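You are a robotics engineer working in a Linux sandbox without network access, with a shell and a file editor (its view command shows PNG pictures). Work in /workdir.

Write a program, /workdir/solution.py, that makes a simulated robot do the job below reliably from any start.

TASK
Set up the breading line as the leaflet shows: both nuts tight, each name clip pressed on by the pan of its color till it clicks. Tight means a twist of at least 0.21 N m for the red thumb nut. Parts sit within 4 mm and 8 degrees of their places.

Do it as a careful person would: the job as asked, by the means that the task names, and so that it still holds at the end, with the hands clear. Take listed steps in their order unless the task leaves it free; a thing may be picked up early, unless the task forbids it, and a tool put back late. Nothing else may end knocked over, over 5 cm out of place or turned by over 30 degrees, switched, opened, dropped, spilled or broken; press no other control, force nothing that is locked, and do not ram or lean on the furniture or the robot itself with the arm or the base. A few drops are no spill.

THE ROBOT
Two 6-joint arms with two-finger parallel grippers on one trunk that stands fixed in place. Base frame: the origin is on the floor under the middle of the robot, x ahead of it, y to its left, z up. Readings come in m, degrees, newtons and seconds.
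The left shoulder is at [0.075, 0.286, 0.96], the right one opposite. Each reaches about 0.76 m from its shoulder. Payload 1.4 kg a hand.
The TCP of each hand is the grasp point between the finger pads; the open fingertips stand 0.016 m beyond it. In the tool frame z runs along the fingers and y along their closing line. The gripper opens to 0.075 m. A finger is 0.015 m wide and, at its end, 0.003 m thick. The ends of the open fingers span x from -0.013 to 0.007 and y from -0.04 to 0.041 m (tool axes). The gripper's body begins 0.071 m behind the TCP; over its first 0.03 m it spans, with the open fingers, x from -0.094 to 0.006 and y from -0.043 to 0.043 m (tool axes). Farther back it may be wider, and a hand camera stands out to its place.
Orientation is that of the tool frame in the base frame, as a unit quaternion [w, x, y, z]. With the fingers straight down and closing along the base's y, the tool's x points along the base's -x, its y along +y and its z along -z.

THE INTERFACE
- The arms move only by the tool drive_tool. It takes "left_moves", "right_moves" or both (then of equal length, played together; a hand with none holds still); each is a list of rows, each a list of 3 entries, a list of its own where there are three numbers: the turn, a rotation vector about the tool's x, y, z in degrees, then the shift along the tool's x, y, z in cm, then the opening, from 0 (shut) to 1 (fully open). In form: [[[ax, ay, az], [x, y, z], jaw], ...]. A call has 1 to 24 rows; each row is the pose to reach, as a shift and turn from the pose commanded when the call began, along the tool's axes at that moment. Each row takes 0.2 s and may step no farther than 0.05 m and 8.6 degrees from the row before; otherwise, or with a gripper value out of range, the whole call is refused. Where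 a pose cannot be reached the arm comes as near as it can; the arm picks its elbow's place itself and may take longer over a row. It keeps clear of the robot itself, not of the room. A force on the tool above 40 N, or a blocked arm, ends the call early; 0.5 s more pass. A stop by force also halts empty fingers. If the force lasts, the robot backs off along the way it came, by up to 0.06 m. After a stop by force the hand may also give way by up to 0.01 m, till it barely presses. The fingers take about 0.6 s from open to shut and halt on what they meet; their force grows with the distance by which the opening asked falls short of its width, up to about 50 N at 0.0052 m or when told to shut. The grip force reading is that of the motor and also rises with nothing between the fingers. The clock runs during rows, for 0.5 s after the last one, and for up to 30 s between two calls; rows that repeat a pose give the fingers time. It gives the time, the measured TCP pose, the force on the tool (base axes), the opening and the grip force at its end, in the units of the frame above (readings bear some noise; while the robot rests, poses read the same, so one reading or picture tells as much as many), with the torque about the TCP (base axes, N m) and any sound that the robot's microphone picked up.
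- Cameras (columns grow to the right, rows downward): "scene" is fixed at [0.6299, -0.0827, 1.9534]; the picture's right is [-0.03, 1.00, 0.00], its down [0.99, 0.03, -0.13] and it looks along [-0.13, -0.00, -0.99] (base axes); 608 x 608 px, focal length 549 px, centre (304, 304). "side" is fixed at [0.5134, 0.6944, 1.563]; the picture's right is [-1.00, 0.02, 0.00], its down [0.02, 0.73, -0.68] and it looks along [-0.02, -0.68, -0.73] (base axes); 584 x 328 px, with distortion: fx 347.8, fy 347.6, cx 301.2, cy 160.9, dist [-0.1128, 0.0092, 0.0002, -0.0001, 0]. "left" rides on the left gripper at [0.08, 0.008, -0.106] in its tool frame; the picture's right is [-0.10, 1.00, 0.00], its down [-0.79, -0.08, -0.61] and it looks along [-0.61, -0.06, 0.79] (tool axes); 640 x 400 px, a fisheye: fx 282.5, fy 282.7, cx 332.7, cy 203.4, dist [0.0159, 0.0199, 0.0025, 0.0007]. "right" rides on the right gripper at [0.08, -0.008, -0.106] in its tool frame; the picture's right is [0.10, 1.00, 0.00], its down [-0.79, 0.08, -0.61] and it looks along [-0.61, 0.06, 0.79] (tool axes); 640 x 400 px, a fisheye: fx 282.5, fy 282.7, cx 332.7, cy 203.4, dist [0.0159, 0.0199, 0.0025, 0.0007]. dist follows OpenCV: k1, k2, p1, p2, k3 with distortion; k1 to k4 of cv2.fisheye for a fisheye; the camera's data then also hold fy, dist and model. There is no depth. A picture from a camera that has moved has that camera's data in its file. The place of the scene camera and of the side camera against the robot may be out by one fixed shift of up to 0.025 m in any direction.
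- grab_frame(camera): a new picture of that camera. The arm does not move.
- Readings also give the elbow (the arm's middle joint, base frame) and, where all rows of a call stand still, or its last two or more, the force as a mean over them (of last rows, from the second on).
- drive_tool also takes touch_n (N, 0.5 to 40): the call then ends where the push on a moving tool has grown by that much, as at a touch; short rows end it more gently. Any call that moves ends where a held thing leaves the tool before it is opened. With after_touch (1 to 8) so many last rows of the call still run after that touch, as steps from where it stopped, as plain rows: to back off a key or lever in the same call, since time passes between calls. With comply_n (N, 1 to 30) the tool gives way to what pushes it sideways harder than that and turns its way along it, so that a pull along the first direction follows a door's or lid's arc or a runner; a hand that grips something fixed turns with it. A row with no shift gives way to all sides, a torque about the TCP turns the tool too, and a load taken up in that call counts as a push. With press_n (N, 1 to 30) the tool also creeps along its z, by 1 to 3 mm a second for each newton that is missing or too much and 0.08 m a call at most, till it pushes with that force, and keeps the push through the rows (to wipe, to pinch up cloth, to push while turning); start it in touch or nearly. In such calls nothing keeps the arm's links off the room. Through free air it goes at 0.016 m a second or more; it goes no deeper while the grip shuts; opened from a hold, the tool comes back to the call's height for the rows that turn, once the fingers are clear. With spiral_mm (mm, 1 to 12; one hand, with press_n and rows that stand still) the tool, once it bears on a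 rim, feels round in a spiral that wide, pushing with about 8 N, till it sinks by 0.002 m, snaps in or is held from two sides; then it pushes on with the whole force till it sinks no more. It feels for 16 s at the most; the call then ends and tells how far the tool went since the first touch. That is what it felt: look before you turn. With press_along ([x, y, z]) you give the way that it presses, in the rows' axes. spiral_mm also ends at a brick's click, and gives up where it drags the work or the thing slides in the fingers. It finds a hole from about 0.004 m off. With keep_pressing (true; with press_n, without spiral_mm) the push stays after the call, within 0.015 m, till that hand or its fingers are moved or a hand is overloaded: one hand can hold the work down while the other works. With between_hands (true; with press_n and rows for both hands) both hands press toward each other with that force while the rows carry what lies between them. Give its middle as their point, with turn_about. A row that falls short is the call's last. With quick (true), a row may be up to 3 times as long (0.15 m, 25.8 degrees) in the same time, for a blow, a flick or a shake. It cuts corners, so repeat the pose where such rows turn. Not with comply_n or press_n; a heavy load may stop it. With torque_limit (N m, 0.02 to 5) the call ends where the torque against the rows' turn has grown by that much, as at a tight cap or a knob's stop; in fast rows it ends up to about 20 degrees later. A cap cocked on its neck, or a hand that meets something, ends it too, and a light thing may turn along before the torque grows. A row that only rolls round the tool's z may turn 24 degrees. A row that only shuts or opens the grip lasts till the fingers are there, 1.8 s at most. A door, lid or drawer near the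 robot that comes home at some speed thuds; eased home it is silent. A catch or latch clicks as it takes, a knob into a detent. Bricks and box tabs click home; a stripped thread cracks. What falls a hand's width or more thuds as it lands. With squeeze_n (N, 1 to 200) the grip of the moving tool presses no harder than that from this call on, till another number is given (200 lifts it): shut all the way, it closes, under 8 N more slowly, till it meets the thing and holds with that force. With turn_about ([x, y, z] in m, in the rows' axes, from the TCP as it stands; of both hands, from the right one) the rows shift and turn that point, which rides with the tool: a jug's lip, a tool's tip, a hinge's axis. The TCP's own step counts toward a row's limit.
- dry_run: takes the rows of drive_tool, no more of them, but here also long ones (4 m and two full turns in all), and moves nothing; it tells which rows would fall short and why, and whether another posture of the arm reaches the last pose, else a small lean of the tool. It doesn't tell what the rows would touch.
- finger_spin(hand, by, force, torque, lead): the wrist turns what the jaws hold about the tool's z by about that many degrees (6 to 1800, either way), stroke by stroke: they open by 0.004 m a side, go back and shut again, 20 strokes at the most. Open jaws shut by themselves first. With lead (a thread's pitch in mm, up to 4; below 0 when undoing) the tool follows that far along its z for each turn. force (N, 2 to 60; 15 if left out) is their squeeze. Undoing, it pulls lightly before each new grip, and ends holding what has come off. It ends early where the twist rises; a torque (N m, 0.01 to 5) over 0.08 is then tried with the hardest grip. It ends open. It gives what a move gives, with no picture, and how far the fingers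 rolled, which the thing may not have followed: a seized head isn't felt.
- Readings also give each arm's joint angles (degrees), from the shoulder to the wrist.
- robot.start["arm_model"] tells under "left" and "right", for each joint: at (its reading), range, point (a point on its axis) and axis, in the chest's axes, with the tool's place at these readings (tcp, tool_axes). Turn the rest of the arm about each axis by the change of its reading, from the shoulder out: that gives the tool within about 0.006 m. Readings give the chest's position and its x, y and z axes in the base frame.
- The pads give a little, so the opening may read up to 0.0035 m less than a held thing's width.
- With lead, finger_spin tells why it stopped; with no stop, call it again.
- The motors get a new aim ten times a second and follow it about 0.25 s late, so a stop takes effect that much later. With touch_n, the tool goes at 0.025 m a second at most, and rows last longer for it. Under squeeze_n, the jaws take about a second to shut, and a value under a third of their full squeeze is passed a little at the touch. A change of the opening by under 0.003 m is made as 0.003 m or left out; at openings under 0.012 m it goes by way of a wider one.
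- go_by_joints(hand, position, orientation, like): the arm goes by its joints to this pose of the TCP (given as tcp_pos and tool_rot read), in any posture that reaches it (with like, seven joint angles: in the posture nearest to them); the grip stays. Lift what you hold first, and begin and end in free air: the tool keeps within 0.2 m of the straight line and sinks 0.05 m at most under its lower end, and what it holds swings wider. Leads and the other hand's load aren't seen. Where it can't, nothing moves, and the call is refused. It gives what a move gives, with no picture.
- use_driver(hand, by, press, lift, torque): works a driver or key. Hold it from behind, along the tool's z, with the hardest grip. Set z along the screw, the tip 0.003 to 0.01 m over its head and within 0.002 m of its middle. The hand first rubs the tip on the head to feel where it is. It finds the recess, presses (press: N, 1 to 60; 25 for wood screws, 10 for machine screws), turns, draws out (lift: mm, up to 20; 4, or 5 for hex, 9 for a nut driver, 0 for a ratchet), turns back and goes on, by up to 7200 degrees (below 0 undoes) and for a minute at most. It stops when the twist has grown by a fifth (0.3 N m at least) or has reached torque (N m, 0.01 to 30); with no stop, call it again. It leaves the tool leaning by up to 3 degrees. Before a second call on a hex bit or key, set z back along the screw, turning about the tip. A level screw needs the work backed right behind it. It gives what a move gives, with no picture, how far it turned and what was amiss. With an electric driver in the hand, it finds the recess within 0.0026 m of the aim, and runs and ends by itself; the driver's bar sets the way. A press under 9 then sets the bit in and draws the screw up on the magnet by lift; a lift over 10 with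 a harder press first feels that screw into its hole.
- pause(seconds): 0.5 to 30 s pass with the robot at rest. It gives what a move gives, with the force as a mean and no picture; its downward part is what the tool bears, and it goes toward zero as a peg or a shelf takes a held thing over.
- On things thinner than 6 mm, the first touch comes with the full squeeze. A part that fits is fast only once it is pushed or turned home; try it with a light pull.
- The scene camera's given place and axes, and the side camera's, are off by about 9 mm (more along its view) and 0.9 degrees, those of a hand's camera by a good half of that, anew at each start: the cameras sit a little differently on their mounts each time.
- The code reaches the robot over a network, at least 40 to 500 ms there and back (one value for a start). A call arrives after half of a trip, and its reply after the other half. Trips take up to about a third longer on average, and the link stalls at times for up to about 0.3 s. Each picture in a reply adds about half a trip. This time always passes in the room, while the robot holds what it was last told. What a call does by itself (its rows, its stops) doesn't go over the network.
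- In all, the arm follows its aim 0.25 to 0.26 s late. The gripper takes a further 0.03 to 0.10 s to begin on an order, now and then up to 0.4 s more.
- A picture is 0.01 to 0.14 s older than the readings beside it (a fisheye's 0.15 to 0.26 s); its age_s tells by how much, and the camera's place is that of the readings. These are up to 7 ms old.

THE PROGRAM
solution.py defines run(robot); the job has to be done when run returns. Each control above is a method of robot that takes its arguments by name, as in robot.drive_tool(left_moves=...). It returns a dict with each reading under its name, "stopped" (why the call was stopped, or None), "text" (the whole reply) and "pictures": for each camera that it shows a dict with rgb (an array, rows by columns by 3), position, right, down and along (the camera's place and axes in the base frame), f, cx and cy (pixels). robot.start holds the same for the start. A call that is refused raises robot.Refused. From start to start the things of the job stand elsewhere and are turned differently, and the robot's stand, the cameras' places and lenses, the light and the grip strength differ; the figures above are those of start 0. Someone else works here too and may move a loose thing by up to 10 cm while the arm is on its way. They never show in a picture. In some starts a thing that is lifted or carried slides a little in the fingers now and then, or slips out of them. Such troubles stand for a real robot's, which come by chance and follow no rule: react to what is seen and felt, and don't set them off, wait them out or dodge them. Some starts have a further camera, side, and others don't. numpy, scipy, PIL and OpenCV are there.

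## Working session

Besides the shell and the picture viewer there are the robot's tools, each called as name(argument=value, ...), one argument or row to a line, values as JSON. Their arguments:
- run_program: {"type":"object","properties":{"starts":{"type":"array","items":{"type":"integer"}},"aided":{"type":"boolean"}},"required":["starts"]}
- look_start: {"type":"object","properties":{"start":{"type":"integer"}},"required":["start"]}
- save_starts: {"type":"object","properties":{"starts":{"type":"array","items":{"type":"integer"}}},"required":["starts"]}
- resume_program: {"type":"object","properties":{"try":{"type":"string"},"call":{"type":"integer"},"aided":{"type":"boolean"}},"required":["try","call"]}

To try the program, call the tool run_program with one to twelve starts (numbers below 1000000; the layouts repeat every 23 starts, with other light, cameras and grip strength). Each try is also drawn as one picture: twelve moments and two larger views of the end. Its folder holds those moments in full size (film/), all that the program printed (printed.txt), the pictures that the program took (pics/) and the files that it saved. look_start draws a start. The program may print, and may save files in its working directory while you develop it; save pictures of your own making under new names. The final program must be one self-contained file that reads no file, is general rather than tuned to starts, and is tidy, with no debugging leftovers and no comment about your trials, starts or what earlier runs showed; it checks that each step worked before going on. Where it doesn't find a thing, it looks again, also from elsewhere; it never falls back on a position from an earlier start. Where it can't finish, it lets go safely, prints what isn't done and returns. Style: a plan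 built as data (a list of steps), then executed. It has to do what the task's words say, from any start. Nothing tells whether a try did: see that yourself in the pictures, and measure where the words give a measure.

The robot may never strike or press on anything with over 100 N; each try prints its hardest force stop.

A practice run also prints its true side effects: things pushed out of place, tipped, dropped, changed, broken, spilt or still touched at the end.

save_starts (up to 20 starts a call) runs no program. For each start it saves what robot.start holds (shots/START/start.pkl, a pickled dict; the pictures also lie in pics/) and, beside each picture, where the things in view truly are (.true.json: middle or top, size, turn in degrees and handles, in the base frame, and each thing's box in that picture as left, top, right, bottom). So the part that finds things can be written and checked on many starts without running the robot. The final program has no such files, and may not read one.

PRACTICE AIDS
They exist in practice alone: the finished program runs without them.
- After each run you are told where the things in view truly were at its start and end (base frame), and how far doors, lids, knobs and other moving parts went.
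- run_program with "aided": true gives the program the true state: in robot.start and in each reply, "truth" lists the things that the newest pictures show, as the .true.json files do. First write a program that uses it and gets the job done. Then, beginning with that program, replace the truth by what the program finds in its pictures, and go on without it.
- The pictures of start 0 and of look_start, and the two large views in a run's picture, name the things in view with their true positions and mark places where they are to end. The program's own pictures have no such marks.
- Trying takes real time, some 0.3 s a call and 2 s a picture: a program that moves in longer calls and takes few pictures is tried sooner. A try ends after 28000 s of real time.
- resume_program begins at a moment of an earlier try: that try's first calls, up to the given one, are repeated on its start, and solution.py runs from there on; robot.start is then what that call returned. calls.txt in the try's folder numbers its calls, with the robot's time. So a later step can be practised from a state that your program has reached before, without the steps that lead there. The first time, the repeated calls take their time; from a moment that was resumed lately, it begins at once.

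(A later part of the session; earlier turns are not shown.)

```bash
cd /workdir && cat src/d_view.py src/e_gripper.py src/h_find.py src/b_shapes.py
```

```text
# ---------------------------------------------------------------- pictures and fitting shapes to them

EDGE_CONTRAST = 3.0


class View:
    """One picture with its camera's lens and stated pose."""

    def __init__(self, picture):
        self.rgb = np.ascontiguousarray(picture["rgb"])
        u, _, vt = np.linalg.svd(np.array([picture["right"], picture["down"], picture["along"]]).T)
        self.stated = pose(picture["position"], u @ vt)
        self.focal = np.array([picture["f"], picture.get("fy", picture["f"])])
        self.centre = np.array([picture["cx"], picture["cy"]])
        self.dist = picture.get("dist")
        self.fisheye = picture.get("model") == "fisheye"
        self.smooth = cv2.GaussianBlur(self.rgb.astype(np.float32), (0, 0), 0.6)
        self.usable = np.zeros(self.rgb.shape[:2], np.uint8)
        self.usable[3:-3, 3:-3] = 1
        if self.fisheye:
            lit = (cv2.blur(self.smooth.max(-1), (5, 5)) > 14).astype(np.uint8)
            self.usable &= cv2.erode(lit, np.ones((7, 7), np.uint8))

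    def project(self, points):
        """The pixels of points given in the camera's axes."""
        plane, depth = points[..., :2], points[..., 2:]
        if self.fisheye:
            radius = length(plane)[..., None] + 1e-12
            angle = np.arctan2(radius, depth)
            plane = plane / radius * angle * np.polyval([*self.dist[3::-1], 1], np.minimum(angle, 1.6) ** 2)
        else:
            plane = plane / np.maximum(depth, 1e-3)
            if self.dist is not None:
                square = np.minimum((plane ** 2).sum(-1, keepdims=True), 2.0)
                plane = plane * (1 + square * (self.dist[0] + square * self.dist[1]))
        return self.centre + self.focal * plane

    def shows(self, pixels):
        height, width = self.usable.shape
        column, row = np.clip(pixels + 0.5, 0, (width - 1, height - 1)).astype(int).T
        return self.usable[row, column].T > 0

    def sample(self, pixels):
        pixels = pixels.astype(np.float32)
        return cv2.remap(self.smooth, pixels[..., 0], pixels[..., 1], cv2.INTER_CUBIC,
                         borderMode=cv2.BORDER_REPLICATE)

    def from_above(self, camera, grid):
        """The picture's colours at a grid of points, and where it shows them."""
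        points = apply(inverse(camera), grid)
        pixels = self.project(points)
        return self.sample(pixels), self.shows(pixels) & (points[..., 2] > 0)

    def edge_profiles(self, pixels, normals, reach):
        """Offsets along each normal, and the strength (0 to 1) of an edge across it at each offset."""
        offsets = np.arange(-reach - 1, reach + 1.1, 0.5)
        line = pixels[:, None] + offsets[None, :, None] * normals[:, None]
        along = (normals[:, ::-1] * (1, -1))[:, None]
        colour = sum(self.sample(line + k * along) for k in (-2, -1, 0, 1, 2)) / 5
        slope = length(colour[:, 4:] - colour[:, :-4]) + length(colour[:, 3:-1] - colour[:, 1:-3])
        contrast = slope / np.sqrt(colour[:, 2:-2].mean(-1).clip(0) + 20)
        return offsets[2:-2], contrast ** 2 / (contrast ** 2 + EDGE_CONTRAST ** 2)


class Body:
    """A shape at a pose, with the doubt about that pose. It may ride on another body or on the camera.
    Rounded edges make a thing look a little smaller or larger than it is; its stretch takes that up."""

    def __init__(self, name, shape, at, spread, carrier=None):
        self.name, self.shape, self.pose, self.carrier = name, shape, at, carrier
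        self.stretch, self.cov = np.zeros(3), np.zeros((9, 9))
        self.doubt(spread)
        self.seen = self.matched = 0.0

    def doubt(self, deviations):
        """Sets the doubt about the pose, from standard deviations or a covariance."""
        self.cov[:6], self.cov[:, :6] = 0, 0
        self.cov[:6, :6] = np.diag(deviations ** 2) if deviations.ndim == 1 else deviations

    def move_to(self, at):
        """Sets the pose; the doubt about it turns along."""
        turned = at[:3, :3] @ self.pose[:3, :3].T
        turned = block_diag(turned, turned, np.eye(3))
        self.pose, self.cov = at, turned @ self.cov @ turned.T

    @property
    def agreement(self):
        return self.matched / max(self.seen, 1e-6)


def spread(shift, height, tilt, yaw):
    """Standard deviations of a pose, from mm and degrees."""
    return np.array([shift * MM, shift * MM, height * MM, tilt * DEG, tilt * DEG, yaw * DEG])


class Fit:
    """Moves a camera and bodies, within their covariances, till the bodies' edges lie on the picture's.
    Screens are further bodies that only hide what lies behind them."""

    def __init__(self, view, camera, camera_cov, bodies, screens=()):
        self.view, self.bodies, self.screens = view, bodies, screens
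        self.starts = [camera] + [body.pose for body in bodies]
        names = ["camera"] + [body.name for body in bodies]
        self.carriers = np.array([names.index(body.carrier) if body.carrier in names else -1 for body in bodies])
        self.prior = block_diag(camera_cov, np.zeros((3, 3)), *[body.cov for body in bodies])
        self.prior += 1e-14 * np.eye(len(self.prior))
        self.stiffness = np.linalg.inv(self.prior)
        self.state = np.zeros(len(self.prior))
        self.cov = self.prior
        self.camera = camera

    def poses(self, state):
        poses = [nudge(start, step[:6]) for start, step in zip(self.starts, state.reshape(-1, 9))]
        return poses[0], [at if k < 0 else poses[k] @ inverse(self.starts[k]) @ at
                          for k, at in zip(self.carriers, poses[1:])]

    def choose_samples(self):
        """Keeps the edge samples that nothing hides."""
        camera, poses = self.poses(self.state)
        eye, into_camera = camera[:3, 3], inverse(camera)
        edges = [body.shape.edges(apply(inverse(at), eye)) for body, at in zip(self.bodies, poses)]
        owner = np.concatenate([np.full(len(points), k) for k, (points, _) in enumerate(edges)])
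        world = np.vstack([apply(at, points) for at, (points, _) in zip(poses, edges)])
        keep = np.flatnonzero(self.view.shows(self.view.project(apply(into_camera, world))))
        for body, at in [*zip(self.bodies, poses), *((body, body.pose) for body in self.screens)]:
            keep = keep[~body.shape.hides(apply(inverse(at), eye), apply(inverse(at), world[keep]))]
        self.owner = owner[keep]
        self.points = np.vstack([points for points, _ in edges])[keep]
        self.steps = np.vstack([steps for _, steps in edges])[keep]

    def linearise(self, state):
        """The samples' pixels, normals and weights, and how the state moves them along the normals."""
        camera, poses = self.poses(state)
        at = np.array(poses)[self.owner]
        stretches = state.reshape(-1, 9)[1:, 6:] + [body.stretch for body in self.bodies]
        arm = np.einsum("nij,nj->ni", at[:, :3, :3], self.points * (1 + stretches[self.owner]))
        sight = arm + at[:, :3, 3] - camera[:3, 3]
        pixels = self.view.project(sight @ camera[:3, :3])
        slopes = np.stack([self.view.project((sight + 1e-5 * axis) @ camera[:3, :3]) - pixels
                           for axis in np.eye(3)], -1) / 1e-5
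        along = np.einsum("nij,njk,nk->ni", slopes, at[:, :3, :3], self.steps)
        normals = unit(along[:, ::-1] * (1, -1))
        push = np.einsum("ni,nij->nj", normals, slopes)
        swell = np.einsum("ni,nij->nj", push, at[:, :3, :3]) * self.points
        jacobian = np.zeros((len(pixels), len(poses) + 1, 9))
        jacobian[np.arange(len(pixels)), self.owner + 1] = np.c_[push, np.cross(arm, push), swell]
        jacobian[:, 0, :6] = -np.c_[push, np.cross(sight, push)]
        for k in set(self.carriers) - {-1}:
            riding = self.carriers[self.owner] == k
            lever = sight[riding] + camera[:3, 3] - [camera, *poses][k][:3, 3]
            jacobian[riding, k, :6] += np.c_[push[riding], np.cross(lever, push[riding])]
        return pixels, normals, np.minimum(length(along) / 5, 1.0), jacobian.reshape(len(pixels), -1)

    def search(self, draws=3000, best=5):
        """The most promising of many states drawn from the prior."""
        pixels, normals, weight, jacobian = self.linearise(self.state)
        random = np.random.default_rng(0)
        pick = random.random(len(weight)) < weight * 500 / weight.sum()
        pixels, normals, jacobian = pixels[pick], normals[pick], jacobian[pick]
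        white = random.standard_normal((draws, len(self.state))) * random.uniform(0.3, 1.3, (draws, 1))
        states = white @ np.linalg.cholesky(self.prior).T
        shifts = states @ jacobian.T
        reach = int(np.clip(np.percentile(np.abs(shifts), 99), 6, 70))
        _, strength = self.view.edge_profiles(pixels, normals, reach)
        width = 1 + 2 * max(2, reach // 4)
        strength = cv2.blur(cv2.dilate(strength, np.ones((1, width), np.uint8)), (width, 1))
        index = np.clip((shifts + reach) * 2 + 0.5, 0, 4 * reach).astype(int)
        return states[np.argsort(-strength[np.arange(len(pixels)), index].sum(1))[:best]]

    def settle(self, state, widths):
        """Pulls the samples onto nearby edges, from ever nearer by. Gives the state and its score."""
        for width in widths:
            pixels, normals, weight, jacobian = self.linearise(state)
            offsets, strength = self.view.edge_profiles(pixels, normals, int(2 * width + 2))
            before, middle, after = strength[:, :-2], strength[:, 1:-1], strength[:, 2:]
            peaks = middle * ((middle > before) & (middle >= after))
            places = offsets[1:-1] + 0.25 * ((after - before) / (2 * middle - before - after + 1e-6)).clip(-1, 1)
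            for _ in range(3):
                pull = peaks * np.exp(-0.5 * (places / width) ** 2)
                total = pull.sum(1)
                miss = (pull * places).sum(1) / (total + 1e-9)
                trust = weight * total / (total + 0.3) / max(width, 0.8) ** 2
                normal = (jacobian.T * trust) @ jacobian + self.stiffness
                step = np.linalg.solve(normal, jacobian.T @ (trust * miss) - self.stiffness @ state)
                state = state + step
                places = places - (jacobian @ step)[:, None]
        self.cov, self.weight = np.linalg.inv(normal), weight
        self.match = (peaks * np.exp(-0.5 * places ** 2)).max(1)
        return state, weight @ self.match - 0.25 * state @ self.stiffness @ state

    def solve(self, search=False):
        """Does the fit and writes the results to self.camera and the bodies."""
        self.choose_samples()
        if len(self.owner) >= 10:
            tries = [self.settle(self.state, (4, 2.5, 1.5))]
            if search:
                tries += [self.settle(state, (6, 4, 2.5, 1.5)) for state in self.search()]
            self.state = max(tries, key=lambda outcome: outcome[1])[0]
            self.choose_samples()
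        for body in self.bodies:
            body.seen = body.matched = 0.0
        self.score = 0.0
        if len(self.owner) >= 10:
            self.state, self.score = self.settle(self.state, (2, 1.4, 1.0, 0.8))
            self.camera, poses = self.poses(self.state)
            for k, (body, at) in enumerate(zip(self.bodies, poses)):
                own, block = self.owner == k, slice(9 * k + 9, 9 * k + 18)
                body.pose, body.cov = at, self.cov[block, block].copy()
                body.stretch = body.stretch + self.state[block][6:]
                body.seen, body.matched = self.weight[own].sum(), self.weight[own] @ self.match[own]
        return self


# ---------------------------------------------------------------- the gripper's own shape (tool axes)

FULL_OPENING = 0.075
FINGERTIP = 0.016
FINGER_FRONT = 6.8
# Cuts through a finger in mm: z, x of its back edge, y of its inner and its outer face from the pad.
FINGER_CUTS = np.array([[16, -5.6, -0.3, 2.8], [-10, -30, 1.1, 7.2], [-30, -46.2, 2.1, 15.6],
                        [-50, -85, 3.1, 24], [-66, -94, 3.1, 25]])
PALM = [(-94, 7), (-44, 44), (-101, -60)]
WRIST_BOX = [(-76, -12), (-32, 32), (-200, -101)]
CAMERA = [(68, 92), (-20, 20), (-118, -94)], [(0, 80), (-12, 12), (-125, -100)]


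def finger_point(x, y, z, side, opening):
    return x, side * (y + opening / 2 / MM), z


def finger_edges(opening):
    """The edges of both fingers that the hand's own camera sees."""
    outer = [(6.4, y, z) for z, _, _, y in FINGER_CUTS[:4]]
    inner = [(7, 3.1, -50), (6, -0.3, 16)] + [(x, y, z) for z, x, y, _ in FINGER_CUTS[:3]]
    end = [(6.7, 0.4, 16), (6.7, 2.2, 16)]
    return Shape(lines=[[finger_point(*point, side, opening) for point in line]
                        for side in (-1, 1) for line in (outer, inner, end)], spacing=1.5)


def gripper_pieces(opening):
    """The corners of convex pieces that make up the fingers and the palm."""
    pieces = [[finger_point(x, y, z, side, opening)
               for z, back, *faces in pair for x in (FINGER_FRONT, back) for y in faces]
              for side in (-1, 1) for pair in zip(FINGER_CUTS, FINGER_CUTS[1:])]
    return np.array(pieces + [list(itertools.product(*box)) for box in (PALM, WRIST_BOX)]) * MM


def fill(corners, count):
    """A grid of points through a piece with eight corners."""
    share = np.linspace([1, 0], [0, 1], count)
    return np.einsum("ai,bj,ck,ijkx->abcx", share, share, share, corners.reshape(2, 2, 2, 3)).reshape(-1, 3)


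def mask_gripper(view, mount, opening):
    """Marks what the hand's own gripper covers in its camera's picture."""
    covered = np.zeros_like(view.usable)
    for corners in gripper_pieces(opening):
        pixels = view.project(apply(inverse(mount), fill(corners, 4)))
        cv2.fillConvexPoly(covered, cv2.convexHull(pixels.round().astype(np.int32)), 1)
    view.usable &= 1 - cv2.dilate(covered, np.ones((7, 7), np.uint8))


# ---------------------------------------------------------------- finding parts anywhere on the table

CELL = 0.003
GROUND = np.stack(np.meshgrid(np.arange(0.17, 0.95, CELL), np.arange(-0.8, 0.8, CELL), indexing="ij"), -1)


def outside(kind, points):
    """How far points, given in a part's own x and y, lie outside its outline."""
    if kind.period == 0:
        return length(points) - kind.outline[0, 1]
    return np.maximum(kind.outline[:, 0] - points, points - kind.outline[:, 1]).max(-1)


def likeness(tints, colour):
    """From 0 to 1, how well tints agree with a colour."""
    brightness, chroma, wanted = tints[..., 0], tints[..., 1:], np.array(colour[1:])
    if length(wanted) < 0.1:
        return np.clip(brightness / (0.6 * colour[0]) - 0.3, 0, 1) * np.exp(-(length(chroma - wanted) / 0.16) ** 2)
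    along = chroma @ unit(wanted)
    across = length(chroma - along[..., None] * unit(wanted))
    return np.clip(1.6 * along / length(wanted) - 0.2, 0, 1) * np.exp(-(across / (0.3 * along.clip(0.2))) ** 2)


class Chart:
    """A picture redrawn as seen from above, to search for parts by their colour and outline."""

    def __init__(self, view, camera):
        self.view, self.camera = view, camera
        colours, shown = self.layer(TABLE)
        middle = shown & (np.abs(GROUND[..., 0] - 0.58) < 0.2) & (np.abs(GROUND[..., 1]) < 0.6)
        self.table = np.median(colours[middle], 0)

    def layer(self, height):
        return self.view.from_above(self.camera, np.dstack([GROUND, np.full(GROUND.shape[:2], height)]))

    def tints(self, height):
        colours, shown = self.layer(height)
        red, green, blue = np.moveaxis(np.log((colours.clip(0) + 4) / (self.table + 4)), -1, 0)
        return np.dstack([(red + green + blue) / 3, red - green, green - blue]) * shown[..., None]

    def covered(self, shape, at, height):
        """Which cells of the layer at this height a part covers in the picture."""
        eye, points = self.camera[:3, 3], apply(at, shape.points)
        spots = eye[:2] + (points[:, :2] - eye[:2]) * ((eye[2] - height) / (eye[2] - points[:, 2:]))
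        cells = ((spots - GROUND[0, 0]) / CELL).round().astype(np.int32)[:, ::-1]
        return cv2.fillConvexPoly(np.zeros(GROUND.shape[:2], np.uint8), cv2.convexHull(cells), 1) > 0

    def candidates(self, kind, colour, floor, others, count=4):
        """Likely poses of a part that stands at this height, the best first, each with its score."""
        height = floor + kind.face_height
        tints = self.tints(height)
        free = ~np.any([self.covered(*other, height) for other in others] + [tints[..., 0] == 0], 0)
        inner = (likeness(tints, colour) * free).astype(np.float32)
        strange = (1 - np.exp(-(length(tints * (0.3, 1, 1)) / 0.15) ** 2)) * free
        outer = np.maximum(inner, 0.5 * strange).astype(np.float32)
        bands = [(inner, -1, 0, 1), (outer, 0.003, 0.014, -1)]
        if kind is CUP:
            glint = (tints[..., 0] * free).astype(np.float32)
            bands = [(glint, -0.004, 0.001, 2), (glint, -0.012, -0.005, -1), (glint, 0.003, 0.008, -1),
                     (strange.astype(np.float32), -1, 0.02, -1)]
        half = int(length(np.abs(kind.outline).max(1)) / CELL) + 8
        cells = np.stack(np.mgrid[-half:half + 1, -half:half + 1], -1) * CELL
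        yaws = np.arange(0, max(kind.period, 1), 6 if half > 45 else 12)
        scores = np.zeros((len(yaws), *inner.shape), np.float32)
        for score, yaw in zip(scores, yaws):
            beyond = outside(kind, cells @ rot_z(yaw)[:2, :2])
            for image, low, high, weight in bands:
                band = ((beyond > low) & (beyond <= high)).astype(np.float32)
                score += cv2.filter2D(image, -1, band * (weight / band.sum()), borderType=cv2.BORDER_CONSTANT)
        best, found = scores.max(0), []
        for _ in range(count):
            cell = np.unravel_index(best.argmax(), best.shape)
            found.append((flat_pose(*GROUND[cell], yaws[scores[:, cell[0], cell[1]].argmax()], floor), best[cell]))
            best[length(GROUND - GROUND[cell]) < 0.03] = -9
        return found

    def find(self, kind, colour, others, floor=TABLE, camera_doubt=np.zeros(6)):
        """The best fit of a part among its candidates: its pose, a mark of up to 1, and the camera's pose."""
        results, found = [], self.candidates(kind, colour, floor, others)
        for at, score in found:
            if score < found[0][1] - 0.3:
                break
            for start in [at, kind.turned_round(at)][:1 + (kind.period == 360)]:
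                body = Body("part", kind.shape, start, spread(5, 0.3, 0.2, 5 * (kind.period > 0)))
                fit = Fit(self.view, self.camera, np.diag(camera_doubt ** 2), [body]).solve(search=True)
                results.append((body.pose, 0.7 * body.agreement + 0.3 * score, fit.camera))
        return max(results, key=lambda result: result[1])

    def find_leaflet(self, frame):
        """The leaflet, which stands somewhere behind the frame, by its outline."""
        x, y = apply(frame, (*FRAME.outline.mean(1), 0))[:2]
        starts = itertools.product((0.19, 0.25), (-0.12, 0, 0.12), (-102, -90, -78))
        sheets = [Body("leaflet", LEAFLET, flat_pose(x + ahead, y + aside, yaw), spread(25, 1, 0.7, 4))
                  for ahead, aside, yaw in starts]
        return max(sheets, key=lambda sheet: Fit(self.view, self.camera, np.zeros((6, 6)), [sheet]).solve(True).score)


# ---------------------------------------------------------------- shapes of the parts

def ring(x, y, z, radius, count=32):
    angle = np.linspace(0, 2 * np.pi, count + 1)
    return np.c_[x + radius * np.cos(angle), y + radius * np.sin(angle), np.full(count + 1, z)]


def rounded(half_x, half_y, z, radius):
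    """The four straight sides of a rectangle with rounded corners."""
    sides = [[(s * half_x, radius - half_y, z), (s * half_x, half_y - radius, z)] for s in (-1, 1)]
    return sides + [[(radius - half_x, s * half_y, z), (half_x - radius, s * half_y, z)] for s in (-1, 1)]


class Shape:
    """A rigid thing, given in mm: boxes (x0, x1, y0, y1, z0, z1) whose edges show, upright posts
    (x, y, radius, z0, z1), further lines, and blocks that only hide what lies behind them."""

    def __init__(self, boxes=(), posts=(), lines=(), blocks=(), spacing=2.0):
        self.posts = np.reshape(posts, (-1, 5)) * MM
        solids = np.reshape(list(boxes) + list(blocks), (-1, 3, 2)) * MM
        self.low, self.high = solids[:, :, 0], solids[:, :, 1]
        self.spacing = spacing * MM
        edges = [self._box_edges(box) for box in solids[:len(boxes)]]
        rims = [ring(x, y, z, radius) for x, y, radius, *ends in posts for z in ends]
        for line in list(lines) + rims:
            line = np.array(line) * MM
            edges += [self._samples(a, b) for a, b in zip(line, line[1:])]
        self.points = np.vstack([points for points, _ in edges])
        self.steps = np.vstack([steps for _, steps in edges])
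        self.bounds = np.array([self.points.min(0), self.points.max(0)])

    def _samples(self, start, end):
        count = max(1, round(float(length(end - start)) / self.spacing))
        step = (end - start) / count
        return start + np.outer(np.arange(count) + 0.5, step), np.tile(step, (count, 1))

    def _box_edges(self, box):
        """Samples of a box's edges, without those that lie flush with or inside other boxes."""
        points, steps = [], []
        for axis, side_a, side_b in itertools.product(range(3), (0, 1), (0, 1)):
            a, b = (axis + 1) % 3, (axis + 2) % 3
            ends = np.zeros((2, 3))
            ends[:, axis], ends[:, a], ends[:, b] = box[axis], box[a, side_a], box[b, side_b]
            along, step = self._samples(*ends)
            filled = sum(self.distance(along + 1e-4 * (i * np.eye(3)[a] + j * np.eye(3)[b])) < 0
                         for i in (-1, 1) for j in (-1, 1))
            points.append(along[filled == 1])
            steps.append(step[filled == 1])
        return np.vstack(points), np.vstack(steps)

    def distance(self, points):
        """The distance of points from the solid, below zero inside it."""
        points = points[:, None]
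        beyond = np.maximum(self.low - points, points - self.high)
        x, y, radius, bottom, top = self.posts.T
        radial = np.hypot(points[..., 0] - x, points[..., 1] - y) - radius
        axial = np.maximum(bottom - points[..., 2], points[..., 2] - top)
        parts = [length(np.maximum(b, 0)) + np.minimum(b.max(-1), 0)
                 for b in (beyond, np.stack([radial, axial], -1))]
        return np.hstack(parts).min(1)

    def edges(self, eye):
        """Edge samples and their steps, with the outlines of the posts as seen from eye."""
        points, steps = [self.points], [self.steps]
        for x, y, radius, bottom, top in self.posts:
            toward = eye[:2] - (x, y)
            spread = np.arccos(min(1.0, radius / length(toward)))
            for angle in np.arctan2(toward[1], toward[0]) + np.array([-spread, spread]):
                foot = np.array([x + radius * np.cos(angle), y + radius * np.sin(angle), bottom])
                along, step = self._samples(foot, foot + EZ * (top - bottom))
                points.append(along)
                steps.append(step)
        return np.vstack(points), np.vstack(steps)

    def hides(self, eye, points, margin=-0.2 * MM):
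        """Whether the solid, grown by margin, lies between eye and each of the points."""
        rays = points - eye
        rays[np.abs(rays) < 1e-9] = 1e-9
        hidden = np.zeros(len(points), bool)
        near = np.flatnonzero(crosses(eye, rays, self.bounds[:1] - 0.01, self.bounds[1:] + 0.01)[:, 0])
        rays = rays[near]
        hit = crosses(eye, rays, self.low - margin, self.high + margin).any(1)
        for x, y, radius, bottom, top in self.posts:
            spans = np.clip((np.array([[bottom - margin], [top + margin]]) - eye[2]) / rays[:, 2], 0, 1)
            first, last = spans.min(0), spans.max(0)
            offset = eye[:2] - (x, y)
            closest = np.clip(-(rays[:, :2] @ offset) / (rays[:, :2] ** 2).sum(1), first, last)
            hit |= (last > first) & (length(offset + closest[:, None] * rays[:, :2]) < radius + margin)
        hidden[near] = hit
        return hidden


def crosses(eye, rays, low, high):
    """For each ray from eye and each box, whether the ray enters the box before its own end."""
    a, b = (low - eye) / rays[:, None], (high - eye) / rays[:, None]
    return np.maximum(np.minimum(a, b).max(-1), 0) < np.minimum(np.maximum(a, b).min(-1), 1)
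```

```bash
cd /workdir && for f in dev/mk.py dev/wrap.py dev/full.py dev/short.py dev/tr.sh dev/smoke.py; do echo "== $f"; cat $f; done; ls -d tries/* 2>/dev/null | tail -12; ls
```

```text
== dev/mk.py
# usage: mk.py script [try mark]
import sys,glob,pickle,base64,zlib
src=''.join(open(f).read() for f in sorted(glob.glob('/workdir/src/*.py')))
extra=''
if len(sys.argv)>2:
    d=glob.glob(f'/workdir/runs/{sys.argv[2]}*')[0]; S,L=pickle.load(open(d+'/states.pkl','rb')); n,st=S[sys.argv[3]] if not sys.argv[3].isdigit() else [(l[0],l[3]) for l in L if l[0]==int(sys.argv[3])][0]
    extra=f"CALL0={n}\nRESUME={base64.b64encode(zlib.compress(st))!r}\n"; print('resume',d.split('/')[-1],'call',n)
open('/workdir/solution.py','w').write(src+'\n'+extra+open('/workdir/dev/wrap.py').read()+open(sys.argv[1]).read())
compile(open('/workdir/solution.py').read(),'s','exec')
== dev/wrap.py


import pickle as _pk, time as _t, base64 as _b, zlib as _z, traceback as _tb, os as _os, sys as _sys
class Rec:
    def __init__(s,robot): s.r=robot; s.start=robot.start; s.Refused=robot.Refused; s.log=[]; s.n=globals().get('CALL0',0); s.truth=None
    def __getattr__(s,n):
        f=getattr(s.r,n)
        def g(**k):
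            d=f(**k); s.n+=1
            if d.get('truth'): s.truth=d['truth']
            if n!='grab_frame':
                if d.get('stopped'): say('!! STOP',s.n,d['stopped'][:90])
                snd=[l for l in d['text'].split('\n') if 'sound' in l.lower() or 'heard' in l.lower()]
                if snd: say('!! SND',s.n,snd)
            s.log.append((n,k,d if n=='grab_frame' else {a:b for a,b in d.items() if a!='pictures'})); return d
        return g
    def note(s,*a): s.log.append(('note',a,None))
    def save(s):
        for n,k,d in s.log:
            if n=='grab_frame':
                for p in d['pictures'].values(): p['rgb']=cv2.imencode('.jpg',p['rgb'],[1,96,cv2.IMWRITE_JPEG_SAMPLING_FACTOR,cv2.IMWRITE_JPEG_SAMPLING_FACTOR_444])[1]
        _pk.dump((s.start,s.log),open('log.pkl','wb'))
np.set_printoptions(suppress=True,precision=1,linewidth=200)
def g6(v): return np.r_[v[:3]/MM,v[3:]/DEG]
def ori(yaw=0,pitch=0): return rot_z(yaw)@rot_y(-pitch)@FINGERS_DOWN
def _draw(fit,sc=2):
    im=cv2.resize((255*(fit.view.rgb/255.)**.8).astype('u1'),None,fx=sc,fy=sc,interpolation=cv2.INTER_CUBIC)
    if len(fit.owner)>=10:
        for p,m in zip(fit.linearise(fit.state)[0],fit.match):
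            cv2.circle(im,tuple(int(v) for v in ((p+.5)*sc-.5)*8),5,(0,255,0) if m>0.3 else (255,0,255),-1,cv2.LINE_AA,3)
    return im[::-1,::-1,::-1].copy() if fit.view.fisheye else im[...,::-1]
def _state(world):
    return dict(parts={n:{k:(v.hand if k=='holder' and v else SEATS.index(v) if k=='seat' and v else v) for k,v in vars(p).items() if k not in('shape','kind')} for n,p in world.parts.items()},
        arms={a.hand:{k:(v.name if k=='load' and v else v) for k,v in vars(a).items() if k not in('robot','reply')} for a in world.arms},
        world={k:v for k,v in vars(world).items() if k not in('robot','parts','frame','arms')})
def _restore(world,st):
    arms={a.hand:a for a in world.arms}; vars(world).update(st['world'])
    if 'table' in st: world.table=np.array([[.3,-.5],[.8,.5]])
    for n,d in st['parts'].items():
        p=world.parts[n]; vars(p).update(d); p.holder=arms.get(p.holder); p.seat=None if p.seat is None else SEATS[p.seat]
        if p.cov.shape==(6,6): p.cov=block_diag(p.cov,np.zeros((3,3)))
    for h,d in st['arms'].items():
        a=arms[h]; vars(a).update(d); a.load=world.parts.get(a.load)
STATES={}; LOOKS=[]; VERBOSE=False; FOCUS=[None]
def mark(world,name):
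    STATES[name]=(world.robot.n,_pk.dumps(_state(world))); print('MARK',name,world.robot.n,flush=True)
_look=World.look
def _look2(self,arm,*a,**k):
    before=_pk.dumps(_state(self)); fit=_look(self,arm,*a,**k); n=self.robot.n
    LOOKS.append((n,arm.hand,before,_pk.dumps(_state(self))))
    _os.makedirs('fit',exist_ok=True); cv2.imwrite(f'fit/{n:04d}.jpg',_draw(fit),[1,75])
    if True:
        f=arm.load or FOCUS[0]
        say('             look',n,g6(gap(fit.camera,fit.starts[0])),'frame %.2f/%d'%(self.frame.agreement,self.frame.seen),f and '%s %.2f/%d'%(f.name,f.agreement,f.seen))
    return fit
World.look=_look2
def guarded(robot,body):
    robot=Rec(robot)
    if 'RESUME' in globals():
        pic=dict(rgb=np.zeros((8,8,3),'u1'),right=EX,down=EY,along=EZ,position=EX,f=1,cx=0,cy=0); robot.start=dict(robot.start,pictures=dict(left=pic,right=pic))
        for h in SIDE:
            for k,v in(('_tool_rot',[1,0,0,0]),('_tcp_pos',[.3,0,1]),('_opening',0)): robot.start.setdefault(h+k,v)
    world=WORLD[0]=World(robot)
    if 'RESUME' in globals(): _restore(world,_pk.loads(_z.decompress(_b.b64decode(RESUME))))
    try: body(world)
    except Exception: print(_tb.format_exc()[-1200:])
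    robot.save(); _pk.dump((STATES,LOOKS),open('states.pkl','wb'))
_follow=Arm.follow
def _follow2(self,path,*a,**k):
    q,b,w=self.joints,self.bias,self.band
    try: _follow(self,path,*a,**k)
    finally: self.robot.note('follow',self.hand,self.robot.n,q,np.array(path)[-1],self.joints,b,w,k.get('free',True))
Arm.follow=_follow2
LOGF=open('trace.txt','w') if 'open' in dir(__builtins__) or True else None
def say(*a): print(*a,file=LOGF,flush=True)
_TN={'frame':'breading frame','white pan':'white breading pan','yellow pan':'yellow breading pan','orange pan':'orange breading pan','guard':'splash guard','bridge':'drip bridge','nut':'red thumb nut','egg clip':'egg name clip','crumbs clip':'crumbs name clip','starch clip':'starch name clip','cup':'fork cup'}
def true_rel(world,part):
    T=world.robot.truth; T=T['things'] if isinstance(T,dict) else T
    if not T: return ''
    n=part.name.rstrip(' 12'); c=[o for o in T if o['name']==_TN.get(n,n)]; f=[o for o in T if o['name']=='breading frame']
    if not c or not f: return 'unseen'
    o=min(c,key=lambda o:length(np.array(o['centre'][:2])-part.pose[:2,3])); f=f[0]
    F=flat_pose(*f['centre'][:2],f['yaw'])@pose((-0.0275,-0.0015,0))
    if part is world.frame: return 'TRUE %.3f %.3f %.0f'%(*F[:2,3],f['yaw'])
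    p=apply(inverse(F),o['centre'])/MM; return 'TRUE(%.0f %.0f z%.0f yaw%.0f tilt%.0f)'%(p[0],p[1],(o['foot_top_z'][0]-TABLE)/MM,wrap(o['yaw']-f['yaw']),o['tilt'])
def clock(world):
    return '%4d %4.0fs'%(world.robot.n,next((d['time_s'] for n,k,d in world.robot.log[::-1] if d and 'time_s' in d),0))
WORLD=[None]
def _trace(name,before=None,after=None):
    f=globals()[name]
    def g(*a,**k):
        w=WORLD[0]
        if before: say(clock(w),name,before(*a))
        r=f(*a,**k)
        if after: say(clock(w),' ',name,'->',after(r,*a))
        return r
    globals()[name]=g
def _rel(w,p): 
    at=inverse(w.frame.pose)@p.pose; return '%s (%.1f %.1f z%.1f yaw%.1f tilt%.1f) %.2f/%d %s'%(p.name,*at[:3,3]/MM,yaw_of(at),tilt_of(at),p.agreement,p.seen,true_rel(w,p))
def _gn(kind,g): return 'p%d h%d'%(PITCHES[g%14],g//28)
def _mv(w,p,way,seat=None):
    FOCUS[0]=p; mark(w,'m%d'%w.robot.n,True)
    return '%s %s %s t%d cost %.1f %s'%(p.name,way.arm.hand,_gn(p.kind,way.grasp),TWISTS[way.twist],way.cost,'seat' if way.spot is None else 'spot %.2f %.2f %.2f'%tuple(way.spot[:3,3]))
def _tw(w,t):
    FOCUS[0]=w.frame; mark(w,'m%d'%w.robot.n,True)
    return '%s %s from %.3f %.3f %.0f to %.3f %.3f %.0f'%(t.arm.hand,_gn(FRAME,t.grasp),*w.frame.pose[:2,3],yaw_of(w.frame.pose),*t.frames[-1][:2,3],yaw_of(t.frames[-1]))
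def mark(world,name,quiet=False):
    STATES[name]=(world.robot.n,_pk.dumps(_state(world)))
if 'move' in globals():
    _trace('move',_mv); _trace('tow_frame',_tw,lambda r,w,t:'%.3f %.3f %.1f %.2f %s'%(*w.frame.pose[:2,3],yaw_of(w.frame.pose),w.frame.agreement,true_rel(w,w.frame)))
    _trace('pick',None,lambda r,w,p,way:'open %.1f off %s %.2f/%d'%(way.arm.opening/MM,g6(gap(inverse(p.in_hand),p.kind.grasps[way.grasp])),p.agreement,p.seen))
    _trace('close_in',None,lambda r,w,a,*k:_rel(w,a.load)); _trace('held_fast',None,lambda r,w,a,s:'%s %s'%(r,_rel(w,a.load))); _trace('check_guard',None,lambda r,w:_rel(w,w.parts['guard'])); _trace('look_down_on',None,lambda r,w,*k:' '.join('%s:%.2f/%d:%.0f,%.0f,%.0f'%(p.name[:2],p.agreement,p.seen,length(misfit(w,p,p.seat)[:2])/MM,misfit(w,p,p.seat)[2]/MM,length(misfit(w,p,p.seat)[3:])/DEG) for p in w.seated())); _trace('let_go',lambda w,a,*k:_rel(w,a.load),lambda r,w,*k:_rel(w,FOCUS[0]))
    _trace('screw_down',lambda w,n:(FOCUS.__setitem__(0,n),mark(w,'m%d'%w.robot.n),n.name)[2],lambda r,w,n:_rel(w,n)); _trace('recover',lambda w:'',lambda r,w:' '.join('%.2f'%p.mark for p in w.loose()))
    _trace('feel_in',None,lambda r,w,a,s,g:'%s legs %d %s'%(r,LEGS.pop() if LEGS else 0,_rel(w,a.load))); _trace('press_home',None,lambda r,a:'%s %s'%(r,a.reply[a.hand+'_ft_force']))
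    LEGS=[]; _sl=Arm.slide
    def _sl2(self,m,o,p):
        n=LEGS.pop() if LEGS else 0; LEGS.append(n+1); w=WORLD[0]; say('             look',w.robot.n,'slide',_rel(w,self.load)); _sl(self,m,o,p)
    Arm.slide=_sl2
    _print=print
    def print(*a,**k):
        if 'file' not in k: say('!!',*a); _print(WORLD[0].robot.n,*[str(v)[-1200:] if 'Traceback' in str(v) else str(v).split("': ")[-1][:60] for v in a])
        else: _print(*a,**k)

_bear=Arm.bear
def _bear2(self,path,force=(0,0,0),pace=GENTLE,**k):
    _bear(self,path,force,pace,**k)
    if pace is STEADY: say(clock(WORLD[0]),'stroke',self.hand,'T',self.reply[self.hand+'_torque'],'F',self.reply[self.hand+'_ft_force'],'o%.1f'%(self.opening/MM),'miss',self.joints-path[-1],true_rel(WORLD[0],FOCUS[0]))
Arm.bear=_bear2
== dev/full.py
def body(world):
    first=0 if 'RESUME' not in globals() else 3 if world.seated() else 2
    for step in PLAN[first:globals().get('LAST',99)]:
        if not carry_out(world,*step): print('NOT DONE',step[0]); break
    say(clock(world),'end')
def run(robot): guarded(robot,body)
== dev/short.py
def screw_down(world,nut):
    say(clock(world),'skip screw',_rel(world,nut)); nut.tight=True
_sits=sits
def sits(world,part):
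    t,part.tight=part.tight,False; r=_sits(world,part); part.tight=t; return r
== dev/tr.sh
#!/bin/bash
# tr.sh run_start from to [looks]
f=$(ls -d /workdir/runs/${1%_*}_start${1#*_})/trace.txt
awk -v a=${2:-0} -v b=${3:-99999} -v l=$4 '{ if ($1=="look") n=$2; else if ($1!="!!") n=$1; if (n+0>=a && n+0<=b && (l!="" || $1!="look")) print }' $f | sed -E 's/ +/ /g; s/\[ /[/g; s/ \]/]/g' | cut -c1-150
== dev/smoke.py
exec(open('/workdir/dev/offline.py').read())
class Sim:
    class Refused(Exception): pass
    def __init__(s,n):
        s.start=load(n); s.q={h:np.delete(s.start[h+'_joint angles'],2) for h in SIDE}; s.T={h:forward(h,s.q[h]) for h in SIDE}; s.o={h:.075 for h in SIDE}; s.t=0; s.width=0.02; s.n=0; s.tq=0
    def reply(s):
        d=dict(stopped=None,text='',heard='snap',time_s=s.t); s.n+=1
        for h in SIDE:
            x,y,z,w=Rotation.from_matrix(s.T[h][:3,:3]).as_quat(); q=backward(h,s.T[h])[0]
            d.update({h+'_tool_rot':[w,x,y,z],h+'_tcp_pos':s.T[h][:3,3],h+'_joint angles':np.insert(q,2,0),h+'_opening':s.o[h],h+'_torque':[0,0,s.tq],h+'_ft_force':[0,0,0]})
        return d
    def go_by_joints(s,**k): return s.reply()
    def drive_tool(s,**k):
        for h in SIDE:
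            if h+'_moves' in k:
                r=k[h+'_moves']; s.T[h]=s.T[h]@pose(np.array(r[-1][1])/100,turn(np.array(r[-1][0])*DEG)); s.o[h]=r[-1][2]*.075 or s.width; s.t+=len(r)*.2+.8
        return s.reply()
def look(self,arm,target=None):
    self.robot.t+=.6
    for p in self.parts.values():
        p.seen=p.matched=20.
        if p.holder: p.pose=p.holder.tool@p.in_hand
World.look=look; World.look_closer=lambda *a:False; World.survey_again=lambda s:None
_s=shut_on
def shut_on(arm,part,width,*k): arm.robot.width=width; arm.robot.tq=0.4*(len(part.twists)>28); _s(arm,part,width,*k)
_fi=feel_in
def feel_in(*a): _fi(*a); return True
_mv=move
def move(w,p,way,seat=None): print('  ',p.name,way.arm.hand,'%.0f'%way.cost,way.spot is None,end=';'); _mv(w,p,way,seat)
_tf=tow_frame
def tow_frame(w,t): _tf(w,t); print('tow',t.frames[-1][:2,3],w.frame.pose[:2,3])
for s in map(int,sys.argv[1:]):
    W0=truth_world(s); R=Sim(s); W=World(R); W.leaflet=W0.leaflet
    for n,p in W.parts.items(): p.pose=W0.parts[n].pose
    W.outline_table(); t0=time.time()
    for step in PLAN[1:]: print(step[0],carry_out(W,*step),round(R.t),R.n,round(time.time()-t0))
cams.pkl
crop.py
dev
fits6.pkl
leaf.pkl
mo.py
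mont.py
pics
rect.py
runs
shots
solution.py
src
start0
t.py
v
```

```bash
cd /workdir && cat dev/t_scan.py; echo ====; cat dev/t_track.py; echo ====; cat dev/offline.py; echo; ls runs | tail -12; dev/tr.sh 038_95 400 760
```

```text
import sys
exec(open('/workdir/dev/offline.py').read())
def true_rel(d,log,n0,n,name,near):
    T=log[n-n0-1][2].get('truth'); T=T['things'] if isinstance(T,dict) else T or []
    c=[o for o in T if o['name']==tname(name)]; f=[o for o in T if o['name']=='breading frame']
    if not c or not f: return None
    f=f[0]; Ft=flat_pose(*f['centre'][:2],f['yaw'])@pose((-0.0275,-0.0015,0)); return apply(inverse(Ft),c[0]['centre'])
for spec in sys.argv[1:]:
    run,ns=spec.split(':'); run=run.replace('_','_start'); d=rundir(run); P=pictures(run); S,L=pickle.load(open(d+'/states.pkl','rb'))
    log=[l for l in pickle.load(open(d+'/log.pkl','rb'))[1] if l[0]!='note']; n0=len(open(d+'/calls.txt').read().strip().split('\n'))-len(log)
    lo,hi=map(int,ns.split('-'))
    for n,h,b,a in L:
        if not lo<=n<=hi: continue
        w=state_world(run,n); arm=[a for a in w.arms if a.hand==h][0]; g=w.parts['guard']
        if g.seen<30: continue
        view=View(P[n]); mask_gripper(view,arm.mount,arm.opening); cam=arm.tool@arm.mount
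        t=true_rel(d,log,n0,n,'guard',None); off=apply(inverse(g.pose)@w.frame.pose,t)[0]/MM if t is not None else np.nan
        out=[]; t0=time.time()
        for s in range(-48,49,12):
            tr=copy.copy(g); tr.cov=g.cov.copy(); tr.carrier=None; tr.pose=g.pose@pose((s*MM,0,0))
            if g.holder: tr.loosen(4,4)
            else: tr.doubt(spread(6,.3,.2,3))
            f=Fit(view,cam,np.zeros((6,6)),[tr],[p for p in w.parts.values() if p is not g]).solve(True)
            out.append(((inverse(g.pose)@tr.pose)[0,3]/MM,tr.agreement,tr.matched))
        print(run[-3:],n,'held' if g.holder else 'rest','true %.0f'%off,'now %.2f/%d |'%(g.agreement,g.seen),' '.join('%.0f:%.2f'%o[:2] for o in out),'| best %.0f %.0f'%(max(out,key=lambda o:o[1])[0],max(out,key=lambda o:o[2])[0]),'%.1fs'%(time.time()-t0))
====
# t_track.py run part from to : estimate vs truth (frame axes) at each look; prints on change
import sys
exec(open('/workdir/dev/offline.py').read())
run=sys.argv[1].replace('_','_start'); name=sys.argv[2]; d=rundir(run)
S,L=pickle.load(open(d+'/states.pkl','rb')); log=[l for l in pickle.load(open(d+'/log.pkl','rb'))[1] if l[0]!='note']; n0=len(open(d+'/calls.txt').read().strip().split('\n'))-len(log)
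last=None; f=None; thr=float(sys.argv[5]) if len(sys.argv)>5 else 2.5
for n,h,b,a in L:
    if not int(sys.argv[3])<=n<=int(sys.argv[4]): continue
    st=pickle.loads(a); p=st['parts'][name]; F=st['parts']['frame']['pose']; at=inverse(F)@p['pose']
    T=log[n-n0-1][2].get('truth'); T=T['things'] if isinstance(T,dict) else T or []
    c=[o for o in T if o['name']==tname(name)]; f=([o for o in T if o['name']=='breading frame'] or [f])[0]
    if not c or not f: continue
    o=min(c,key=lambda o:length(np.array(o['centre'][:2])-p['pose'][:2,3])); Ft=flat_pose(*f['centre'][:2],f['yaw'])@pose((-0.0275,-0.0015,0))
    t=apply(inverse(Ft),o['centre'])/MM; e=apply(at,p_mid:=PARTS[[q[0] for q in PARTS].index(name)][1].shape.bounds.mean(0))/MM
    row=np.r_[e,t]
    if last is None or np.abs(row-last).max()>thr:
        print(n,h[0],'est',e.round(0).tolist(),'yaw %.0f tilt %.0f'%(yaw_of(at),tilt_of(at)),'true',t.round(0).tolist(),'yaw %.0f tilt %.0f'%(wrap(o['yaw']-f['yaw']),o['tilt']),'%.2f/%d'%(p['matched']/max(p['seen'],1e-6),p['seen']),'sd',(np.sqrt(np.diag(p['cov']))[:3]/MM).round(1).tolist(),'str',(p['stretch']*100).round(1).tolist(),p['holder'] or ''); last=row
====
exec(open('/workdir/dev/env.py').read())
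LEAF=pickle.load(open('/workdir/leaf.pkl','rb'))
def truth_world(s):
    st=load(s); R=Fake(st); W=World(R); th=truth(s)
    for p in W.parts.values():
        o=[o for o in th if o['name']==tname(p.name)][0]; th.remove(o); p.pose=true_pose(o)
    W.leaflet=LEAF[s%23]
    return W
def _restore(world,st):
    arms={a.hand:a for a in world.arms}; vars(world).update(st['world'])
    for n,d in st['parts'].items():
        p=world.parts[n]; vars(p).update(d); p.holder=arms.get(p.holder); p.seat=None if p.seat is None else SEATS[p.seat]
    for h,d in st['arms'].items():
        a=arms[h]; vars(a).update(d); a.load=world.parts.get(a.load)
def rundir(t): return glob.glob(f'/workdir/runs/{t}*')[0]
def state_world(t,mark):
    d=rundir(t); S,L=pickle.load(open(d+'/states.pkl','rb')); st=pickle.load(open(d+'/log.pkl','rb'))[0]
    W=World(Fake(load(0))); _restore(W,pickle.loads(S[mark][1] if isinstance(mark,str) else [l for l in L if l[0]==abs(mark)][0][3 if mark>0 else 2])); return W
def pictures(t,n0=None):
    d=rundir(t); st,log=pickle.load(open(d+'/log.pkl','rb')); total=len(open(d+'/calls.txt').read().strip().split('\n')); n=total-sum(l[0]!='note' for l in log); P={}
    for name,k,r in log:
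        if name=='note': continue
        n+=1
        if name=='grab_frame': P[n]=list(r['pictures'].values())[0]; P[n]['rgb']=cv2.imdecode(P[n]['rgb'],1)
    return P

036_start0
037_start23
037_start33
037_start43
038_start100
038_start101
038_start102
038_start103
038_start104
038_start112
038_start95
038_start96
 416 813s feel_in -> False legs 20 guard (2.0 97.8 z79.2 yaw-0.2 tilt8.3) 0.61/124 TRUE(-15 97 z74 yaw-1 tilt9)
!! Trouble in 'set the splash guard on its studs': the guard does not go onto its seat
 418 817s recover 
 424 831s close_in -> guard (-52.5 -63.6 z63.3 yaw-94.2 tilt0.7) 0.41/126 TRUE(-52 -49 z61 yaw-94 tilt3)
 425 834s let_go guard (-52.5 -63.6 z63.3 yaw-94.2 tilt0.7) 0.41/126 TRUE(-53 -47 z58 yaw-94 tilt3)
 429 840s let_go -> guard (-53.1 -58.4 z58.0 yaw-94.3 tilt0.0) 0.45/146 TRUE(-51 -47 z58 yaw-94 tilt0)
 435 854s recover -> 0.87 0.86 0.87 0.79 0.76 0.84 0.83 0.88 0.87 0.70 0.80 0.85 0.80
 435 854s move guard right p35 h6 t0 cost 3.6 seat
 447 888s pick -> open 3.4 off [0.5 -0.1 -1.1 0.4 0.6 0.] 0.64/119
 460 916s close_in -> guard (-0.2 98.7 z80.3 yaw-0.1 tilt4.1) 0.62/120 TRUE(2 99 z78 yaw0 tilt4)
 464 921s feel_in -> True legs 1 guard (-1.2 97.0 z68.0 yaw0.1 tilt3.7) 0.64/117 TRUE(1 98 z67 yaw0 tilt3)
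 464 921s let_go guard (-1.2 97.0 z68.0 yaw0.1 tilt3.7) 0.64/117 TRUE(1 98 z67 yaw0 tilt3)
 468 927s let_go -> guard (0.5 97.8 z58.9 yaw0.1 tilt0.0) 0.65/163 TRUE(1 100 z58 yaw0 tilt0)
 468 927s move nut 2 right p28 h8 t0 cost 0.8 seat
 478 948s pick -> open 27.0 off [-0.7 1.1 0.6 -0.1 0. -0.] 0.49/41
 485 962s close_in -> nut 2 (110.9 98.2 z79.1 yaw-134.3 tilt0.6) 0.70/41 TRUE(114 98 z80 yaw-50 tilt1)
 498 978s held_fast -> False nut 2 (110.1 98.3 z74.8 yaw-134.7 tilt0.6) 0.69/41 TRUE(114 97 z76 yaw-51 tilt0)
 511 994s held_fast -> False nut 2 (114.1 107.1 z74.9 yaw-135.3 tilt2.1) 0.64/41 TRUE(117 107 z76 yaw-51 tilt2)
 513 997s feel_in -> False legs 8 nut 2 (114.1 107.2 z74.9 yaw-135.3 tilt2.8) 0.65/41 TRUE(117 107 z75 yaw-51 tilt2)
 526 1020s close_in -> nut 2 (110.1 98.2 z79.1 yaw-134.8 tilt0.6) 0.66/40 TRUE(114 98 z80 yaw-51 tilt1)
 539 1036s held_fast -> False nut 2 (112.6 89.7 z74.9 yaw-135.1 tilt1.7) 0.70/40 TRUE(116 87 z74 yaw-51 tilt2)
 541 1039s feel_in -> False legs 4 nut 2 (112.0 87.3 z70.3 yaw-135.1 tilt3.3) 0.63/40 TRUE(116 87 z71 yaw-51 tilt4)
 561 1074s close_in -> nut 2 (109.8 98.9 z78.9 yaw-135.0 tilt0.6) 0.67/40 TRUE(114 99 z80 yaw-52 tilt1)
 574 1090s held_fast -> False nut 2 (110.1 97.2 z74.5 yaw-134.7 tilt0.0) 0.65/38 TRUE(114 96 z76 yaw-51 tilt1)
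 593 1115s held_fast -> False nut 2 (108.7 98.8 z74.4 yaw-135.0 tilt0.0) 0.68/40 TRUE(112 97 z76 yaw-52 tilt1)
 608 1134s held_fast -> False nut 2 (111.6 108.1 z74.6 yaw-135.2 tilt1.7) 0.66/40 TRUE(116 108 z76 yaw-52 tilt1)
 610 1137s feel_in -> False legs 16 nut 2 (111.8 108.3 z74.6 yaw-135.0 tilt3.1) 0.61/40 TRUE(116 108 z75 yaw-52 tilt3)
 622 1158s close_in -> nut 2 (110.2 98.1 z78.9 yaw-133.9 tilt0.5) 0.69/40 TRUE(114 98 z80 yaw-51 tilt1)
 635 1175s held_fast -> False nut 2 (109.0 96.5 z74.2 yaw-134.7 tilt0.7) 0.67/40 TRUE(114 95 z76 yaw-52 tilt0)
 648 1191s held_fast -> False nut 2 (110.8 102.6 z74.3 yaw-135.2 tilt0.3) 0.67/40 TRUE(114 100 z76 yaw-52 tilt1)
 661 1208s held_fast -> False nut 2 (110.3 97.7 z74.3 yaw-134.4 tilt1.0) 0.69/40 TRUE(114 97 z76 yaw-52 tilt0)
 680 1233s held_fast -> False nut 2 (108.8 100.2 z74.2 yaw-134.7 tilt1.0) 0.68/40 TRUE(114 98 z76 yaw-52 tilt0)
 683 1238s feel_in -> False legs 20 nut 2 (111.1 97.6 z74.1 yaw-134.6 tilt1.0) 0.70/40 TRUE(114 99 z76 yaw-53 tilt1)
!! Trouble in 'set the thumb nuts on the studs': the nut 2 does not go onto its seat
 685 1242s recover 
 689 1250s close_in -> nut 2 (266.6 9.7 z11.0 yaw-149.9 tilt0.5) 0.51/40 TRUE(264 5 z11 yaw-68 tilt0)
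 690 1253s let_go nut 2 (266.6 9.7 z11.0 yaw-149.9 tilt0.5) 0.51/40 TRUE(262 4 z1 yaw-68 tilt0)
 694 1258s let_go -> nut 2 (267.6 9.5 z0.9 yaw-149.5 tilt0.2) 0.62/58 TRUE(262 5 z0 yaw-68 tilt0)
 700 1272s recover -> 0.87 0.86 0.87 0.78 0.76 0.84 0.82 0.89 0.88 0.70 0.80 0.85 0.80
 700 1272s move nut 1 right p28 h5 t0 cost 0.8 seat
 711 1303s pick -> open 26.7 off [-0.1 -0.4 0.4 -0. -0.1 -0.] 0.49/41
 721 1322s close_in -> nut 1 (110.4 98.5 z78.4 yaw90.8 tilt0.0) 0.68/40 TRUE(114 99 z79 yaw-67 tilt0)
 734 1339s held_fast -> False nut 1 (113.5 107.9 z75.4 yaw90.0 tilt2.7) 0.64/40 TRUE(116 107 z75 yaw-67 tilt3)
 736 1341s feel_in -> False legs 4 nut 1 (117.6 104.9 z70.5 yaw89.6 tilt1.1) 0.63/40 TRUE(120 105 z71 yaw-68 tilt1)
 744 1356s close_in -> nut 1 (109.5 98.2 z82.0 yaw90.1 tilt0.0) 0.66/40 TRUE(112 98 z83 yaw-67 tilt1)
 757 1372s held_fast -> False nut 1 (110.5 98.4 z75.0 yaw90.3 tilt0.9) 0.69/40 TRUE(114 97 z76 yaw-67 tilt0)
```

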